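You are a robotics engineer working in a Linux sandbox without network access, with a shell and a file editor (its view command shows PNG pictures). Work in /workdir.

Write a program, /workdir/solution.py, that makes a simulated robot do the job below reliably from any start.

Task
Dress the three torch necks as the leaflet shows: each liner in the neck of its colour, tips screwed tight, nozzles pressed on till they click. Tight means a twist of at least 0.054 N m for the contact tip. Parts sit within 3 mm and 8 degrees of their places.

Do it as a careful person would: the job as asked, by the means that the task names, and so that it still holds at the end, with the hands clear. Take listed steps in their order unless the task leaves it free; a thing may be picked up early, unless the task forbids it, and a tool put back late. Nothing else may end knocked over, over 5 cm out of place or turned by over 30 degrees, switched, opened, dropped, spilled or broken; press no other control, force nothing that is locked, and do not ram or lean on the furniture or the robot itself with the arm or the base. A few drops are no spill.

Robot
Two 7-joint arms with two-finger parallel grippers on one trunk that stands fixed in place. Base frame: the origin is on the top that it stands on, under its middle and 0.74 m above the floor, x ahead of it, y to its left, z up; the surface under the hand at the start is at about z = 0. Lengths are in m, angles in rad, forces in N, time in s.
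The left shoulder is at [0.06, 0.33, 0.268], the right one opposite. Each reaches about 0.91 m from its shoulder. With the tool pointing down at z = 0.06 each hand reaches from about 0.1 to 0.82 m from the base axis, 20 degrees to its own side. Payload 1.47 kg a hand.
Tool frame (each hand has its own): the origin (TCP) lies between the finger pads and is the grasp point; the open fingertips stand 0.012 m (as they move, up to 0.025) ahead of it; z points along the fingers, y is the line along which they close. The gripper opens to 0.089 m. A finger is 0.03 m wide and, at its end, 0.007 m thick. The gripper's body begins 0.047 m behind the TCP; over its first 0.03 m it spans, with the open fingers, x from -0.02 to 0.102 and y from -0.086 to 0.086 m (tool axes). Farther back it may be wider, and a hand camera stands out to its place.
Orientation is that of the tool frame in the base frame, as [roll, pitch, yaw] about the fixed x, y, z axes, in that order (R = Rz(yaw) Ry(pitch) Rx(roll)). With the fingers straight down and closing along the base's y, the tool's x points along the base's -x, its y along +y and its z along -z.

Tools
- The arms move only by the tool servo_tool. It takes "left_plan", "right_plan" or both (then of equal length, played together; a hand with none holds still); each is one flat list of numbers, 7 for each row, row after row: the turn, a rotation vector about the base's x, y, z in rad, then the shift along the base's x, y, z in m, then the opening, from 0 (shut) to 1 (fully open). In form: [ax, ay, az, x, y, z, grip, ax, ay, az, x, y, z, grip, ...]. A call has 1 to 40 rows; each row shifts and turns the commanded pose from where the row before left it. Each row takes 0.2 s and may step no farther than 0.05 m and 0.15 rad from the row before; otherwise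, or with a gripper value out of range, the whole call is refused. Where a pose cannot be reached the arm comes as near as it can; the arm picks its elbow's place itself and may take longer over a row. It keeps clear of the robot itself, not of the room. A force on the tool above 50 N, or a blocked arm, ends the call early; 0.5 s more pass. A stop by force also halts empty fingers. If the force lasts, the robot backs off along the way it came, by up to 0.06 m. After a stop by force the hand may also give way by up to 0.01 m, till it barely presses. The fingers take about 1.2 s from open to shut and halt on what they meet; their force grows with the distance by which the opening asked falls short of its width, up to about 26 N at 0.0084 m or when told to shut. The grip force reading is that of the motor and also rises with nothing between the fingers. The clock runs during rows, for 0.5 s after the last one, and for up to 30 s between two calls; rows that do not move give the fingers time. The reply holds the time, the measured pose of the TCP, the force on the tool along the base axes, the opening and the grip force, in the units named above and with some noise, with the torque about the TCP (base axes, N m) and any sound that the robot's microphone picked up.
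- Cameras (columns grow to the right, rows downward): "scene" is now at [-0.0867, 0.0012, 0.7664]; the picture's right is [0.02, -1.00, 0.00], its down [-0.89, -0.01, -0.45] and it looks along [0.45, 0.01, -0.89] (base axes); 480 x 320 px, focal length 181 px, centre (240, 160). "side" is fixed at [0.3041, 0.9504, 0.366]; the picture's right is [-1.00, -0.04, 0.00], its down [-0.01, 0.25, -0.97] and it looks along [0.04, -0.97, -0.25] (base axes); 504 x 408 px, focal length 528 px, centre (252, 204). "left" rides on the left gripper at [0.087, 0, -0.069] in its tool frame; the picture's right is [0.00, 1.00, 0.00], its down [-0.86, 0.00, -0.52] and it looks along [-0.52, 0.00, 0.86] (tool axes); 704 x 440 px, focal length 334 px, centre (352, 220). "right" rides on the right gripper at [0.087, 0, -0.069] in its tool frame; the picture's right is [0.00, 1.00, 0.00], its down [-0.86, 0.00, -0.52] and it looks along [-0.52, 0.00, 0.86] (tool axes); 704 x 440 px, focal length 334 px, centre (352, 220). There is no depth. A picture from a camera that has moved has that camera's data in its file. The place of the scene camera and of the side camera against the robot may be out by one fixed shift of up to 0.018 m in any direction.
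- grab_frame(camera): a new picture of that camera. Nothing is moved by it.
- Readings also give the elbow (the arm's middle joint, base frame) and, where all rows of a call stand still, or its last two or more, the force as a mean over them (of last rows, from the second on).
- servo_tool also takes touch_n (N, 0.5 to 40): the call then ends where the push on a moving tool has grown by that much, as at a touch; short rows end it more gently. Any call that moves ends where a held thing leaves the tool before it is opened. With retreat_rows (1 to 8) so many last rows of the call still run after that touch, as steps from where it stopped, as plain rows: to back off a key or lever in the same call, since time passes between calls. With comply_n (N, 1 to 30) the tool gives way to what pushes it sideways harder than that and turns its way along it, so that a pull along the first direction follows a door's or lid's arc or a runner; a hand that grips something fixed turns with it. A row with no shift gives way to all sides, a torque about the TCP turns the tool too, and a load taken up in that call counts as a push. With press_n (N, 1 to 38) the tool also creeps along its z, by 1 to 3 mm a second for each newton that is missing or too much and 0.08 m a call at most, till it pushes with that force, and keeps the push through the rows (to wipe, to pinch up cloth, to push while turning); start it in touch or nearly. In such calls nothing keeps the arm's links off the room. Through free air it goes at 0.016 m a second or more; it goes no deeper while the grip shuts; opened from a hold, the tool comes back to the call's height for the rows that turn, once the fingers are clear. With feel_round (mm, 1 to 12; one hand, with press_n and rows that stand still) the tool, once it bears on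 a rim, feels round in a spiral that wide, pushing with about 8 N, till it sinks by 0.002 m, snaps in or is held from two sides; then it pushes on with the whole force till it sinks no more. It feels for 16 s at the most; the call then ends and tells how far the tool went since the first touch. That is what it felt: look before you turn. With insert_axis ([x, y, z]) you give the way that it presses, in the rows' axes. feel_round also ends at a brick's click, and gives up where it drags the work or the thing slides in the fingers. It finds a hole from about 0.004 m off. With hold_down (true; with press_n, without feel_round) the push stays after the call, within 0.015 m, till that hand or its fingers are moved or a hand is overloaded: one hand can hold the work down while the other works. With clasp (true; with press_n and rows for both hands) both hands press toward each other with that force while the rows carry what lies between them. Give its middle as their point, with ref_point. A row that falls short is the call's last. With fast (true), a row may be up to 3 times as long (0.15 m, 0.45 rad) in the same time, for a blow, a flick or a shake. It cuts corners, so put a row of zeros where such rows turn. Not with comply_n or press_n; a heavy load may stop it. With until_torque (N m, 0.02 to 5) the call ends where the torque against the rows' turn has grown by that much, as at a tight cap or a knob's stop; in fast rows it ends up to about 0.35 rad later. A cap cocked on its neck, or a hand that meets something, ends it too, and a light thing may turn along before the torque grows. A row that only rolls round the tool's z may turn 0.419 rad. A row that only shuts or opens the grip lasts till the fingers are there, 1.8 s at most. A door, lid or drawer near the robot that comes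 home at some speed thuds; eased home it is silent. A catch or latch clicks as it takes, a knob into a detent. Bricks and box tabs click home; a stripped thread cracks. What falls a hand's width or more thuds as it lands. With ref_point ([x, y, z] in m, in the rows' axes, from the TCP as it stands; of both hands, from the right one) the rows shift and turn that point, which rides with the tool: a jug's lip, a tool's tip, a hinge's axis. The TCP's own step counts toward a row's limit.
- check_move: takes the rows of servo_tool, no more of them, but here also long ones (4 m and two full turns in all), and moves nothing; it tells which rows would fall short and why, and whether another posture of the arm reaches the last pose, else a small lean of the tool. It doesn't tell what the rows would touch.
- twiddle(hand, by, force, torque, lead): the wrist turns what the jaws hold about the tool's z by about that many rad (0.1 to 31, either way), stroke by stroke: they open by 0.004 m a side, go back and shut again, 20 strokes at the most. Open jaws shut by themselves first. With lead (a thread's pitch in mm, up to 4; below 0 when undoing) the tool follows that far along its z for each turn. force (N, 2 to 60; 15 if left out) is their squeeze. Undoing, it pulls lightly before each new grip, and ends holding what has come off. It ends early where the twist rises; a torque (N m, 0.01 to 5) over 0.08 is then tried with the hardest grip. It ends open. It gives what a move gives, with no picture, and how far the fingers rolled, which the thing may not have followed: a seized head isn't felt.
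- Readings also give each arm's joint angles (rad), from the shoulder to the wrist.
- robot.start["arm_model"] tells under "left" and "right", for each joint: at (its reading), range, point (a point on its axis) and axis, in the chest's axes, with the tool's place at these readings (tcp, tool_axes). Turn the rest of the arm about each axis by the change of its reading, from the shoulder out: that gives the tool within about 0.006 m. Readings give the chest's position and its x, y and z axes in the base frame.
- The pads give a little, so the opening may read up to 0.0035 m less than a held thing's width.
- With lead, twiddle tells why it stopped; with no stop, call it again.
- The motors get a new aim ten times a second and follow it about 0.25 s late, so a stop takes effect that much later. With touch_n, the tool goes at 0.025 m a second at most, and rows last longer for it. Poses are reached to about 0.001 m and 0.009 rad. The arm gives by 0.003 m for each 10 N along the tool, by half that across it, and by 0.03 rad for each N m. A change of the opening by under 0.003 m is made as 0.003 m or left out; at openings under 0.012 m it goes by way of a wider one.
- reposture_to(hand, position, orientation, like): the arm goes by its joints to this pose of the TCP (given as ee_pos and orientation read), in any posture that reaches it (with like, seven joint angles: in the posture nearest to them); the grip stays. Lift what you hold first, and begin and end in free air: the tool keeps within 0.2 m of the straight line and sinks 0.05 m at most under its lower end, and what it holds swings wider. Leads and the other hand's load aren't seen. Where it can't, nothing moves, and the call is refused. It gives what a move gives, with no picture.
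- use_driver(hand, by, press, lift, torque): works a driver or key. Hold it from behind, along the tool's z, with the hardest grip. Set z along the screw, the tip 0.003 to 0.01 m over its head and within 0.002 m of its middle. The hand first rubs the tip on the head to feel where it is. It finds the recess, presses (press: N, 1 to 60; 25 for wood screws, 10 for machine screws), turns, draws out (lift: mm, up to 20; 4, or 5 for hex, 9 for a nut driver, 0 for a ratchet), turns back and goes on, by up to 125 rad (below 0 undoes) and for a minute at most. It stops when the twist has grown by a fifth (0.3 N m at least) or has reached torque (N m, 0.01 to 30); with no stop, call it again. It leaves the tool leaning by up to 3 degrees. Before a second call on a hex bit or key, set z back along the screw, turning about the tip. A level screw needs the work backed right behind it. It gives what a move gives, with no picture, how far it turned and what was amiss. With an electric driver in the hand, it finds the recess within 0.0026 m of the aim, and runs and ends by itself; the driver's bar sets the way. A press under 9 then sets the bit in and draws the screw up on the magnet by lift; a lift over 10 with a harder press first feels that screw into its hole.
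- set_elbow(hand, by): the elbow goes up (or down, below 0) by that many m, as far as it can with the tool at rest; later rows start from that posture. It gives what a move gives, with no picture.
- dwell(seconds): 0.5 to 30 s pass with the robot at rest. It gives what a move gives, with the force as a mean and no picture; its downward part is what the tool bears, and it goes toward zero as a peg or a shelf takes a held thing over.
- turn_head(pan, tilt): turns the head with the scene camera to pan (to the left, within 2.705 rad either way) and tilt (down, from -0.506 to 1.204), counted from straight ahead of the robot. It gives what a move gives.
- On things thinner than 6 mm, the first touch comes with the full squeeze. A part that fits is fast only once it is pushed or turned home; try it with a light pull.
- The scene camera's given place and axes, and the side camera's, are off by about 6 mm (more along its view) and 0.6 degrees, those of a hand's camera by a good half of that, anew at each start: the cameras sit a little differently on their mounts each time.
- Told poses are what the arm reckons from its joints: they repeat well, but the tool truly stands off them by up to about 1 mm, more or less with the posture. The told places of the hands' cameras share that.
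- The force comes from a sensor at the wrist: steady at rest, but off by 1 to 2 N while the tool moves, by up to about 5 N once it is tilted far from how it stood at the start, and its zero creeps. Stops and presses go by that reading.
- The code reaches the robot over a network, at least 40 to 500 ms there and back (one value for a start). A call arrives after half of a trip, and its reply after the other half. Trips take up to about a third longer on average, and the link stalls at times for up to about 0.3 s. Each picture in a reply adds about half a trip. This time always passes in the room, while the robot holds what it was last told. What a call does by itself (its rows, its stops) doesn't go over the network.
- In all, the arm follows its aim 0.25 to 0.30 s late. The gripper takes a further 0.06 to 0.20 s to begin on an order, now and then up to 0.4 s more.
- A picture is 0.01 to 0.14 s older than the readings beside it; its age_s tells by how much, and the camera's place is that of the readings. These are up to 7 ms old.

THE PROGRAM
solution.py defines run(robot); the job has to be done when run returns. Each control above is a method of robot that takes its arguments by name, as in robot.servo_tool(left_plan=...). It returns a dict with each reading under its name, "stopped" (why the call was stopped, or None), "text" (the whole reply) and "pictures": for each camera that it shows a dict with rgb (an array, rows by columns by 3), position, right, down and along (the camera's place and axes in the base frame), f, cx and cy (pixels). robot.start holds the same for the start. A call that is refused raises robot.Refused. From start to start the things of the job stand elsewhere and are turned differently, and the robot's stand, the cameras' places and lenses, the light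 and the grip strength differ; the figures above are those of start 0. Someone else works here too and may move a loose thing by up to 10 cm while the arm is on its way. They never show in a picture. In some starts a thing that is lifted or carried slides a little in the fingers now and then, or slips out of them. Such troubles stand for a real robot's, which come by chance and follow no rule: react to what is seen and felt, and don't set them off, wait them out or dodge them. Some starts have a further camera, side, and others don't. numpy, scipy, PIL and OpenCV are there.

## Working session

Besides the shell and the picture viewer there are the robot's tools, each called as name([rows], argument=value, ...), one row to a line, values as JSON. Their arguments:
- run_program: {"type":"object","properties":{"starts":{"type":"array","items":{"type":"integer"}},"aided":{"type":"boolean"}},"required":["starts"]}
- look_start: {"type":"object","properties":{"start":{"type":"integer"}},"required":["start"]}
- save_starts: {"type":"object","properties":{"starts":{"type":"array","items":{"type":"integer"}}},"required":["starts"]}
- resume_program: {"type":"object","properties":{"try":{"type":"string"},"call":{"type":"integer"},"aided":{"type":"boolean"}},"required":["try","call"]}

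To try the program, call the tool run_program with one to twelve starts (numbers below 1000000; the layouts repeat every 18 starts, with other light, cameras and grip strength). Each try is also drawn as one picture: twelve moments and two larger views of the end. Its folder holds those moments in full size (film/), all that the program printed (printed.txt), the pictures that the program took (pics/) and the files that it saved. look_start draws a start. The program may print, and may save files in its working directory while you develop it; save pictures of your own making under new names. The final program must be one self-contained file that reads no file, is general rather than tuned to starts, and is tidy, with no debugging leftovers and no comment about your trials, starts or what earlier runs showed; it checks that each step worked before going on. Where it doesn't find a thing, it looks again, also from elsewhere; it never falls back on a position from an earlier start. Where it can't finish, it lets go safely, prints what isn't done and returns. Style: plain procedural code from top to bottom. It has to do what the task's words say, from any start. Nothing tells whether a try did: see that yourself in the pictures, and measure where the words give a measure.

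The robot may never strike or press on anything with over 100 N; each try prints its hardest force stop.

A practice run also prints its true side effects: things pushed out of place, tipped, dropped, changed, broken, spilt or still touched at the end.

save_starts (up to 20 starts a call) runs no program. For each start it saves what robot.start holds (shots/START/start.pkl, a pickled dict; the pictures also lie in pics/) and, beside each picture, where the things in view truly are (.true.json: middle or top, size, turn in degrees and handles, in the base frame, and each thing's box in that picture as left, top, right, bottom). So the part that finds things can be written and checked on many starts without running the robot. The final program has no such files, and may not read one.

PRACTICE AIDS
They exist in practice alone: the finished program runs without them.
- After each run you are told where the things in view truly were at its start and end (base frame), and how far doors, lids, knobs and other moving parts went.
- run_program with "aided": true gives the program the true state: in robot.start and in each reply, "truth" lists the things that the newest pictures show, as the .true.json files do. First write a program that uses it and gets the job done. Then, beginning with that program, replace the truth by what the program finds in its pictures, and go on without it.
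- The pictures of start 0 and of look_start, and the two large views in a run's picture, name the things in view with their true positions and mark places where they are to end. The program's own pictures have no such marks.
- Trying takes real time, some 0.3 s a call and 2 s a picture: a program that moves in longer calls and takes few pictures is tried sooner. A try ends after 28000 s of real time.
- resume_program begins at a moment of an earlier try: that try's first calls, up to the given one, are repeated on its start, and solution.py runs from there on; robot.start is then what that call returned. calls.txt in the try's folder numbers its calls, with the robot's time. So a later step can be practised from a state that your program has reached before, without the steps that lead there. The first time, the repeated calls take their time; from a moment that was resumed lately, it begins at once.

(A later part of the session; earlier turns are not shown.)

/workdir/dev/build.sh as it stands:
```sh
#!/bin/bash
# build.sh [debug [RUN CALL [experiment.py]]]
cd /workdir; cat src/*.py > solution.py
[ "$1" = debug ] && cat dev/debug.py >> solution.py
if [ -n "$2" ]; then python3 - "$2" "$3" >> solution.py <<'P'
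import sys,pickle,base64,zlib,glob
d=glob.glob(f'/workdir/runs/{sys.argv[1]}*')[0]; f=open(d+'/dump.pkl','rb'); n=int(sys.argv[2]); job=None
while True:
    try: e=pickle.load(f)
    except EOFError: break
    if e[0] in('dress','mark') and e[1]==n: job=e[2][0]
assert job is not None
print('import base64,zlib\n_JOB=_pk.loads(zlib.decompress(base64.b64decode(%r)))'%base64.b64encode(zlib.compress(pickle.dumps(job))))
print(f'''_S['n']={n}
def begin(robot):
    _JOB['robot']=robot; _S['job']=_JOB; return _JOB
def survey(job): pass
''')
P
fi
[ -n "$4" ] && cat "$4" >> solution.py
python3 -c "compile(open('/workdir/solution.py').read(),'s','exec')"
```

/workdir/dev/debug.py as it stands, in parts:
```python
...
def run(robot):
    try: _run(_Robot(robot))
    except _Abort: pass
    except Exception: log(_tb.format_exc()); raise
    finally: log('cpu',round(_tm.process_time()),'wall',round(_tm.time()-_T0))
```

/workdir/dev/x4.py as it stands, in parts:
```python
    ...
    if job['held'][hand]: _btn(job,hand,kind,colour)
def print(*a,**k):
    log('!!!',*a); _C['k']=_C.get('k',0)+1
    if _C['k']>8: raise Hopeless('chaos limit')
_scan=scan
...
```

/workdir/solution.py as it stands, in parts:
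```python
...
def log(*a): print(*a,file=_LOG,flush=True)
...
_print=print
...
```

```bash
cd /workdir; cat src/85_necks.py src/90_job.py; cat dev/ed.py dev/lg.sh
```

```text
# ---------------------------------------------------------------- work at a neck

# For each kind: how low its foot is taken while held, and how low it must have got to be let go.
DEPTHS = {"liner": (0.099, 0.114), "ring": (0.104, 0.123), "diffuser": (0.106, 0.123), "tip": (0.118, 0.1245), "nozzle": (0.108, 0.116)}
# For each kind: the opening at which the fingertips bear on its top, and the push that takes it home.
PUSHES = {"liner": (0.0, 4), "ring": (0.017, 5), "diffuser": (0.0165, 5), "nozzle": (0.0145, 25)}
TIP_TORQUE, TIP_LEAD = 0.09, 1.0


def family(kind):
    return kind.split()[-1]


def neck_solids(job, colour):
    """A neck and what it wears, as (kind, pose)."""
    T = pose(p=job["necks"][colour])
    return [("collar", T), ("stem", T)] + [(kind, shifted(T, SEATS[kind] * Z)) for kind in job["dressed"][colour]]


def neck_top(job, colour):
    return max(T[2, 3] + length(kind) for kind, T in neck_solids(job, colour))


def foot_of(job, hand):
    return apply(tool_pose(job, hand), job["held"][hand]["pose"][:3, 3]) + job["bias"][hand]


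def register(job, view, colour, screens=()):
    """Shift the view's camera across its line of sight till the neck lies where the picture shows it."""
    solids = neck_solids(job, colour)
    across = frame(job["necks"][colour] + 0.11 * Z - eye(view))[:, :2]
    items = [(view, solid_edges(kind, [solid for solid in solids if solid[0] != kind] + list(screens)),
              lambda x, T=T: shifted(T, across @ x)) for kind, T in solids]
    shift = across @ fit_edges(items, [2 * MM, 2 * MM], (5, 3, 2, 1.5))[0]
    view["camera"] = shifted(view["camera"], -shift)
    job["bias"][view["hand"]] = view["tool"][:3, 3] - shift - tool_pose(job, view["hand"])[:3, 3]
    return view


def bring_to_neck(job, hand, kind, colour):
    """Set the hand over the neck, with the part or to work on it, and the other hand's camera where it sees both."""
    spotter, neck, width = other(hand), job["necks"][colour], 2 * radius(kind)
    U = job["held"][hand]["pose"] if job["held"][hand] else inverse(tool_at(DOWN, BARE[kind] * Z, 0, 0, width))
    low, high = DEPTHS[family(kind)][0], neck_top(job, colour) + 0.02 + length(kind) * (not job["held"][hand])
    targets = np.array([pose(turn(yaw * Z), neck + low * Z) @ inverse(U) for yaw in np.arange(0, 6.2, np.pi / 12)])
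    park(job, spotter)
    postures, costs = rate_poses(job, hand, targets, 0.5 + 0.5 * targets[:, 0, 0], (high - low) * Z, gripper_boxes(width + 0.012),
                                 room_boxes(job, neck=colour), arm_body(job, spotter))
    go_to_best(job, hand, np.array([shifted(T, (high - low) * Z) for T in targets]), postures, costs)
    tool = tool_pose(job, hand)
    bare = apply(tool @ U, np.linspace(0.05, 0.6, 8)[:, None] * length(kind) * Z)[:8 * bool(job["held"][hand])]
    boxes, centres, radii = arm_body(job, hand)
    sweep = placed(shifted(tool, (low - high) * Z), gripper_boxes(width + 0.012))[6:]
    if kind == "tip":
        sweep += disc_boxes(neck + 0.21 * Z, 0.11, 0.1)
    sight = unit(apply(tool, CAMERA[:3, 3]) - bare.mean(0)) if len(bare) else Z

    def liking(sights):
        return 5 * ramp(sights @ sight, 0.2, 0.9) + 5 * ("liner" in kind) * ramp(np.abs(sights @ tool[:3, 1]), 0.7, 0.2)

    probes = np.vstack([bare, neck + np.outer([0.09, 0.1, 0.11, 0.12], Z)])
    go_to_best(job, spotter, *rate_looks(job, spotter, probes, (0.3, 0.15, 0.5), (0.23, 0.27, 0.31), liking,
                                         (boxes[:12], centres, radii), colour, sweep))
    set_grip(job, spotter, OPEN)


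def line_up(job, hand, colour):
    """Stand the held part on the neck's axis, a little above it."""
    held = job["held"][hand]
    kind = held["kind"]
    for _ in range(3):
        screens = [(kind, tool_pose(job, hand) @ held["pose"])]
        gauge(job, hand, [register(job, look(job, name, colour), colour, screens) for name in HANDS])
        goal = job["necks"][colour] + (neck_top(job, colour) + 5 * MM) * Z - job["bias"][hand]
        T = job["aim"][hand] @ held["pose"]
        target = pose(swing(T[:3, 2], Z) @ T[:3, :3], goal) @ inverse(held["pose"])
        boxes = room_boxes(job, neck=colour) + arm_body(job, other(hand))[0]
        if box_gaps(target[None], hand_boxes(job, hand), boxes)[0] < 2 * MM or not can_move(job, hand, target):
            raise Trouble(f"the {kind} has turned in the fingers")
        move(job, hand, target, 0.005, touch_n=5)
        if norm((T[:3, 3] - goal) * [1, 1, 0.3]) < 1.5 * MM and T[2, 2] > np.cos(0.05):
            break
    settle(job, hand, held["pose"][:3, 3], goal)


def press(job, hand, force, rows=5, **options):
    """Push straight down with this force; what was heard and felt."""
    reply = call(job, "servo_tool", **{hand + "_plan": [0, 0, 0, 0, 0, 0, job["grip"][hand]] * rows}, press_n=force, **options)
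    job["aim"][hand] = tool_pose(job, hand)
    return reply["text"]


def lower(job, hand, depth, enough):
    """Lower the held part toward the depth, feeling for the way where it bears on a rim; whether it got far enough."""
    for _ in range(2):
        if foot_of(job, hand)[2] > enough:
            move_by(job, hand, (depth - foot_of(job, hand)[2]) * Z, 0.0015, touch_n=3)
        if foot_of(job, hand)[2] > enough:
            press(job, hand, 8, feel_round=3)
    return foot_of(job, hand)[2] < enough


def set_on(job, hand, colour):
    """Put the held part onto the neck and let go of it."""
    kind = job["held"][hand]["kind"]
    for _ in range(3):
        line_up(job, hand, colour)
        if lower(job, hand, *DEPTHS[family(kind)]):
            if kind in ("tip", "nozzle"):
                press(job, hand, 6)
            let_go(job, hand)
            return
        move_by(job, hand, (neck_top(job, colour) + 5 * MM - foot_of(job, hand)[2]) * Z, 0.005)
    raise Trouble(f"the {kind} doesn't go onto the {colour} neck")


def height_on_neck(job, kind, colour, views):
    """How far the part stands above its seat on this neck, or None where the views don't show it there."""
    covers, seat = neck_solids(job, colour), pose(p=job["necks"][colour] + SEATS[kind] * Z)
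    shifts = grid([0, -0.7, 0.7], [0, -0.7, 0.7], np.arange(-1, 30, 0.5)).reshape(-1, 3) * MM
    rows = as_row(kind, seat) + np.pad(shifts, ((0, 0), (0, 3)))
    fits = np.mean([outline_fit(view, kind, rows, False, covers) for view in views], axis=0)
    first = shifts[fits.argmax()]
    items = [(view, solid_edges(kind, covers), lambda x: shifted(seat, first + x)) for view in views]
    lift = first[2] + fit_edges(items, [0.5 * MM, 0.5 * MM, 1.5 * MM], (2.5, 2, 1.5))[0][2]
    return lift if fits.max() > 0.37 else None


def inspect(job, hand, kind, colour):
    """Draw the hand up from the neck and see how far the part stands above its seat; None if it isn't there."""
    T = tool_pose(job, hand)
    move_by(job, hand, max(0.0, SEATS[kind] + length(kind) + 0.06 - T[2, 3]) * Z, 0.012)
    screens = [(kind, pose(p=job["necks"][colour] + (SEATS[kind] + k) * Z)) for k in (0, 0.01, 0.02) if "liner" not in kind]
    return height_on_neck(job, kind, colour, [register(job, look(job, name, colour), colour, screens) for name in HANDS])


def stand_over(job, hand, colour, height, width):
    """Set the empty hand upright on the neck's axis, its fingertips at this height."""
    R = job["aim"][hand][:3, :3]
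    goal = job["necks"][colour] + (height + finger_end(width)) * Z - job["bias"][hand]
    move(job, hand, pose(swing(R[:, 2], -Z) @ R, goal), 0.005, touch_n=6)
    settle(job, hand, finger_end(width) * Z, goal - finger_end(width) * Z)


def push_home(job, hand, kind, colour, lift, harder):
    """Push a part down to its seat with the fingertips; whether it clicked."""
    width, force = PUSHES[family(kind)]
    top = SEATS[kind] + length(kind)
    stand_over(job, hand, colour, top + lift + 0.012, width)
    set_grip(job, hand, width)
    move_by(job, hand, -(lift + 0.014) * Z, 0.002, touch_n=3)
    heard = press(job, hand, force * (1.4 if harder else 1), 10)
    move_by(job, hand, 0.03 * Z, 0.008)
    set_grip(job, hand, 0.04)
    return "heard" in heard


def screw_tight(job, hand, colour, lift):
    """Turn the tip down its thread till the wrist feels the twist; whether it did."""
    set_grip(job, hand, 0.024)
    stand_over(job, hand, colour, SEATS["tip"] + length("tip") + lift + 5 * MM, 0.012)
    stand_over(job, hand, colour, SEATS["tip"] + BARE["tip"] + lift, 0.012)
    for _ in range(3):
        text = call(job, "twiddle", hand=hand, by=28, lead=TIP_LEAD, torque=TIP_TORQUE)["text"]
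        job["aim"][hand] = tool_pose(job, hand)
        if "stopped" in text:
            break
    set_grip(job, hand, 0.03)
    return "rose to the torque" in text


def finish(job, hand, kind, colour):
    """Bring a part that was let go on a neck to its seat and see that it is there; False if it isn't on the neck."""
    fast = kind not in ("tip", "nozzle")
    for attempt in range(4):
        lift = inspect(job, hand, kind, colour)
        if lift is None or (lift < 2 * MM and fast):
            return lift is not None
        if kind == "tip":
            fast = screw_tight(job, hand, colour, lift)
        else:
            fast = push_home(job, hand, kind, colour, lift, attempt > 0) or fast or attempt > 0
    raise Hopeless(f"the {kind} doesn't go home on the {colour} neck")


# ---------------------------------------------------------------- the job

def holder(job):
    return next((hand for hand in HANDS if job["held"][hand]), None)


def fetch(job, kind):
    """Get a part of this kind into a hand that holds it by its top; that hand."""
    for _ in range(5):
        if not holder(job):
            pick(job, kind)
        hand = holder(job)
        held = job["held"][hand]
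        if held["use"] == "shift" or held["troubles"] > 2:
            put_down(job, hand)
        elif held["use"] == "pass":
            pass_over(job, hand)
        else:
            return hand
    raise Trouble(f"the {kind} still lies awkwardly")


def take_note(job, trouble):
    """Shun the postures in which a trouble came up, and count it against the hold on the part."""
    print(f"{trouble}; trying again")
    if not isinstance(trouble, Slip):
        for hand, goal in job["goal"].items():
            job["failed"][hand].append(goal)
    if holder(job):
        job["held"][holder(job)]["troubles"] += 1


def dress(job, kind, colour):
    """Put one part onto one neck, beginning anew from wherever a trouble leaves things.

    Where a part may be on the neck already, the neck is checked as often as `doubts` says before another is fetched.
    """
    job["failed"], doubts, hand = {hand: [] for hand in HANDS}, 0, None
    for _ in range(20):
        try:
            if doubts and not holder(job):
                hand = other(hand)
                bring_to_neck(job, hand, kind, colour)
            else:
                hand, doubts = fetch(job, kind), 1
                bring_to_neck(job, hand, kind, colour)
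                doubts = 2
                set_on(job, hand, colour)
            if finish(job, hand, kind, colour):
                job["dressed"][colour].append(kind)
                return
            print(f"the {kind} isn't to be seen on the {colour} neck")
            doubts -= 1
            if doubts:
                note_loss(job, kind, job["necks"][colour])
        except Trouble as trouble:
            take_note(job, trouble)
            make_safe(job)
    raise Hopeless(f"the {kind} for the {colour} neck gave too much trouble")


def let_go_safely(job):
    """Put down whatever is held, and take both hands away."""
    for hand in HANDS * 2:
        try:
            make_safe(job)
            if job["held"][hand]:
                put_down(job, hand)
            park(job, hand)
        except Trouble as trouble:
            print(trouble)


def begin(robot):
    """All that is known at the start; till the table is seen, the room above it counts as taken."""
    arms = {hand: arm_model(robot.start, hand) for hand in HANDS}
    job = {"robot": robot, "reading": robot.start, "arms": arms, "stand": stand_boxes(arms),
           "park": {hand: park_posture(arms[hand]) for hand in HANDS},
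           "furniture": [box(np.eye(4), [x, -1, 0], [1, 1, z]) for x, z in ((0.2, 0.18), (0.48, 0.28), (0.62, 1.5))],
           "block": None, "necks": {}, "dressed": {colour: [] for colour in NECK_COLOURS},
           "parts": [], "lost": [], "tours": {}, "scans": 0, "goal": {}, "failed": {hand: [] for hand in HANDS}, "held": dict.fromkeys(HANDS),
           "random": np.random.default_rng(0), "mounts": {}, "tints": {}, "bias": {}, "grip": dict.fromkeys(HANDS, 1.0)}
    job["aim"] = {hand: tool_pose(job, hand) for hand in HANDS}
    return job


def run(robot):
    job = begin(robot)
    steps = {colour: [colour + " liner", "ring", "diffuser", "tip", "nozzle"] for colour in NECK_COLOURS}
    try:
        survey(job)
    except Trouble as trouble:
        print(trouble)
    for step, colour in product(range(5), job["necks"]):
        if len(job["dressed"][colour]) == step:
            try:
                dress(job, steps[colour][step], colour)
            except Hopeless as reason:
                print(reason)
                let_go_safely(job)
    let_go_safely(job)
    missing = [f"{kind} on the {colour} neck" for colour in steps for kind in steps[colour] if kind not in job["dressed"][colour]]
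    print("Not done: " + ", ".join(missing) if missing else "All three necks are dressed.")
import glob,sys
def rep(old,new,count=1):
    hits=[f for f in sorted(glob.glob('/workdir/src/*.py'))+['/workdir/dev/debug.py'] if old in open(f).read()]
    if len(hits)!=1 or (count==1 and open(hits[0]).read().count(old)!=1): print('!! FAILED',len(hits),repr(old[:70])); return
    s=open(hits[0]).read(); open(hits[0],'w').write(s.replace(old,new))
def fn(name,new):
    """replace a whole top-level function"""
    for f in sorted(glob.glob('/workdir/src/*.py')):
        s=open(f).read(); k=s.find('\ndef '+name+'(')
        if k>=0:
            e=s.find('\n\n\n',k+1); e=len(s)-1 if e<0 else e
            open(f,'w').write(s[:k+1]+new.strip('\n')+s[e:] if new.strip() else s[:k-2]+s[e:]); return
    print('!! NO FUNCTION',name)
#!/bin/bash
# lg.sh run [from-pattern] : condensed log
f=$(ls -d /workdir/runs/$1* | head -1)/log.txt
sed 's/  */ /g; s/array//g; s/ Tz [-0-9.]*//' $f | awk -v p="${2:-.}" '$0~p{f=1} f' | grep -vE ' pic |^(left|right)_|^chest|^head' | cut -c1-${3:-220}
```

```bash
cd /workdir; python3 - <<'E'
s=open('dev/x4.py').read()
s=s.replace("def print(*a,**k):\n    log(","def print(*a,**k):\n    if 'file' in k: return _print(*a,**k)\n    log(")
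open('dev/x4.py','w').write(s)
E
dev/build.sh debug "" "" dev/x4.py; grep -n "def print" -A3 solution.py
```

```text
2107:def print(*a,**k):
2108-    _print(*a,**k)
2109-    if 'file' not in k:
2110-        log('!!!',*a); _S['k']+=1
--
2155:def print(*a,**k):
2156-    if 'file' in k: return _print(*a,**k)
2157-    log('!!!',*a); _C['k']=_C.get('k',0)+1
2158-    if _C['k']>8: raise Hopeless('chaos limit')
```

run_program(starts=[10], aided=true)

```text
start 10: the program ran to its end; ended at 1010 s after 623 calls; force stops 0; side effects: none; picture: runs/018_start10/film.png
truly, at the start (base frame, m): blue wire liner middle [0.405, 0.3, 0.029], turned -90.0 degrees; insulator ring middle [0.251, -0.083, 0.006], turned -68.0 degrees; gas diffuser middle [0.232, 0.229, 0.007], turned 29.0 degrees; red wire liner middle [0.405, 0.25, 0.029], turned -90.0 degrees; insulator ring middle [0.35, 0.244, 0.006], turned 5.0 degrees; gas diffuser middle [0.318, 0.319, 0.007], turned -165.0 degrees; yellow wire liner middle [0.405, 0.35, 0.029], turned -90.0 degrees; insulator ring middle [0.261, 0.347, 0.006], turned -41.0 degrees; gas diffuser middle [0.453, 0.208, 0.007], turned -146.0 degrees; contact tip middle [0.453, -0.005, 0.006], turned -49.0 degrees; plated nozzle middle [0.365, -0.125, 0.013], turned 21.0 degrees; contact tip middle [0.266, 0.127, 0.006], turned 119.0 degrees; plated nozzle middle [0.284, -0.022, 0.013], turned 141.0 degrees; contact tip middle [0.242, -0.177, 0.006], turned -38.0 degrees; plated nozzle middle [0.33, -0.344, 0.013], turned 139.0 degrees; leaflet middle [0.596, -0.087, 0.133], turned -90.0 degrees
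truly, at the end (base frame, m): blue wire liner middle [0.18, 0.061, 0.002], turned 179.0 degrees; insulator ring middle [0.18, -0.06, 0.006], turned -58.0 degrees; gas diffuser middle [0.232, 0.229, 0.007], turned 29.0 degrees; red wire liner middle [0.405, 0.25, 0.029], turned -90.0 degrees; insulator ring middle [0.347, 0.382, 0.006], turned -107.0 degrees; gas diffuser middle [0.318, 0.319, 0.007], turned -165.0 degrees; yellow wire liner middle [0.329, -0.229, 0.002], turned -40.0 degrees; insulator ring middle [0.261, 0.347, 0.006], turned -41.0 degrees; gas diffuser middle [0.24, 0.06, 0.007], turned -165.0 degrees; contact tip middle [0.453, -0.005, 0.006], turned -49.0 degrees; plated nozzle middle [0.392, -0.271, 0.013], turned 179.0 degrees; contact tip middle [0.266, 0.127, 0.006], turned 119.0 degrees; plated nozzle middle [0.284, -0.022, 0.013], turned 141.0 degrees; contact tip middle [0.21, -0.148, 0.006], turned 179.0 degrees; plated nozzle middle [0.33, -0.344, 0.013], turned 139.0 degrees; leaflet middle [0.596, -0.087, 0.133], turned -90.0 degrees
```

```bash
cd /workdir; grep -nE '@@|!!!|=====|leant|Trace|cpu' runs/018_start10/log.txt | cut -c1-200
```

```text
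54:===== blue liner red after call 31 cpu 9 wall 45
76:@@ drop blue liner route [406. 207. 195.] rel [ 63. 157. 195.] | truth d=[-14.6   2.2   2. ] tilt 90 yaw -102.0 z [-0.001, 0.006]
78:!!! the blue liner left the fingers; trying again
81:!!! the blue liner isn't to be seen on the red neck
174:@@ recovered blue liner 60 calls 2 troubles
181:@@ drop blue liner route [179.  67. 164.] rel [-164.   17.  164.] | truth d=[ -44.8 -186.9    2. ] tilt 90 yaw -120.0 z [-0.001, 0.006]
183:!!! the blue liner left the fingers; trying again
201:!!! the blue liner can't be got at; trying again
227:@@ recovered blue liner 27 calls 2 troubles
237:===== yellow liner red after call 141 cpu 33 wall 215
257:@@ drop yellow liner lift [406. 351.  72.] rel [ 63. 301.  72.] | truth d=[-2.2 -0.9 29. ] tilt 0 yaw -140.0 z [0.004, 0.054]
259:!!! the yellow liner left the fingers; trying again
279:@@ recovered yellow liner 18 calls 1 troubles
290:@@ drop yellow liner neck [351.  24. 172.] rel [  8. -26. 172.] | truth d=[-62.2   1.8   2. ] tilt 90 yaw 90.0 z [-0.001, 0.006]
292:!!! the yellow liner left the fingers; trying again
295:!!! the yellow liner isn't to be seen on the red neck
296:!!! the yellow liner isn't to be seen on the red neck
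313:!!! the yellow liner isn't as it was seen before; trying again
321:!!! the yellow liner isn't as it was seen before; trying again
372:@@ recovered yellow liner 53 calls 5 troubles
381:===== ring yellow after call 237 cpu 52 wall 342
403:@@ drop ring lift [251. -83.  25.] rel [ -93. -133.   25.] | truth d=[8.5 1.4 6. ] tilt 0 yaw -66.0 z [0.0, 0.012]
405:!!! the ring left the fingers; trying again
427:@@ recovered ring 18 calls 1 troubles
432:@@ drop ring lift [259. -81.  55.] rel [ -84. -131.   55.] | truth d=[0.1 0.1 6. ] tilt 0 yaw -70.0 z [0.0, 0.012]
434:!!! the ring left the fingers; trying again
456:@@ recovered ring 18 calls 1 troubles
463:@@ drop ring route [265. -78. 168.] rel [ -78. -128.  168.] | truth d=[-11.    6.1   6. ] tilt 0 yaw -78.0 z [0.0, 0.012]
465:!!! the ring left the fingers; trying again
469:!!! the ring isn't to be seen on the yellow neck
488:@@ recovered ring 18 calls 2 troubles
498:===== diffuser red after call 310 cpu 79 wall 448
524:@@ drop diffuser route [449. 196. 166.] rel [106. 146. 166.] | truth d=[ -26.2 -155.9   10. ] tilt 90 yaw -86.0 z [-0.001, 0.02]
526:!!! the diffuser left the fingers; trying again
530:!!! the diffuser isn't to be seen on the red neck
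574:@@ recovered diffuser 38 calls 2 troubles
580:@@ drop diffuser route [ 185. -124.   86.] rel [-158. -174.   86.] | truth d=[-8.3 -6.8 10. ] tilt 90 yaw 128.0 z [-0.004, 0.023]
582:!!! the diffuser left the fingers; trying again
586:!!! the diffuser isn't to be seen on the red neck
627:@@ recovered diffuser 33 calls 2 troubles
632:@@ drop diffuser lift [237.  47.  25.] rel [-106.   -3.   25.] | truth d=[-0.1 -1.1  7. ] tilt 180 yaw -156.0 z [0.0, 0.014]
634:!!! the diffuser left the fingers; trying again
654:@@ recovered diffuser 17 calls 1 troubles
665:===== tip blue after call 422 cpu 117 wall 664
687:@@ drop tip route [ 247. -143.   83.] rel [ -96. -193.   83.] | truth d=[14.3 11.4  6. ] tilt 91 yaw -77.0 z [-0.003, 0.016]
689:!!! the tip left the fingers; trying again
719:@@ recovered tip 24 calls 1 troubles
742:@@ drop tip route [ 272. -151.  110.] rel [ -71. -202.  110.] | truth d=[  51.2 -120.5    6. ] tilt 91 yaw 19.0 z [-0.003, 0.016]
744:!!! the tip left the fingers; trying again
748:!!! the tip isn't to be seen on the blue neck
772:@@ recovered tip 23 calls 2 troubles
798:@@ drop tip route [341. 136. 207.] rel [ -2.  86. 207.] | truth d=[-75.1  -9.1   6. ] tilt 91 yaw 119.0 z [0.0, 0.013]
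800:!!! the tip left the fingers; trying again
803:!!! the tip isn't to be seen on the blue neck
835:@@ recovered tip 24 calls 2 troubles
846:===== nozzle yellow after call 546 cpu 145 wall 944
868:@@ drop nozzle route [ 387. -152.  151.] rel [  44. -202.  151.] | truth d=[ -15.6 -110.2   13. ] tilt 90 yaw -8.0 z [0.0, 0.026]
870:!!! the nozzle left the fingers; trying again
902:@@ recovered nozzle 24 calls 1 troubles
907:@@ drop nozzle lift [ 379. -263.   52.] rel [  36. -314.   52.] | truth d=[76.3 -8.5 13. ] tilt 90 yaw 175.0 z [-0.005, 0.031]
909:!!! the nozzle left the fingers; trying again
929:@@ recovered nozzle 17 calls 1 troubles
934:@@ drop nozzle lift [ 455. -271.   40.] rel [ 112. -321.   40.] | truth d=[-1.8 -4.9 13. ] tilt 90 yaw 173.0 z [-0.005, 0.031]
936:!!! the nozzle left the fingers; trying again
956:@@ recovered nozzle 17 calls 1 troubles
966:cpu 164 wall 1084
```

```bash
cd /workdir; sed -i 's/except Exception: log(_tb.format_exc()); raise/except Exception: log("!!! CRASH",_tb.format_exc())/' dev/debug.py; dev/build.sh debug; tail -8 solution.py
```

```text
        if _S['k']>6 or isinstance(a[0],Hopeless): raise _Abort
class _Abort(BaseException): pass
_run=run
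def run(robot):
    try: _run(_Robot(robot))
    except _Abort: pass
    except Exception: log("!!! CRASH",_tb.format_exc())
    finally: log('cpu',round(_tm.process_time()),'wall',round(_tm.time()-_T0))
```

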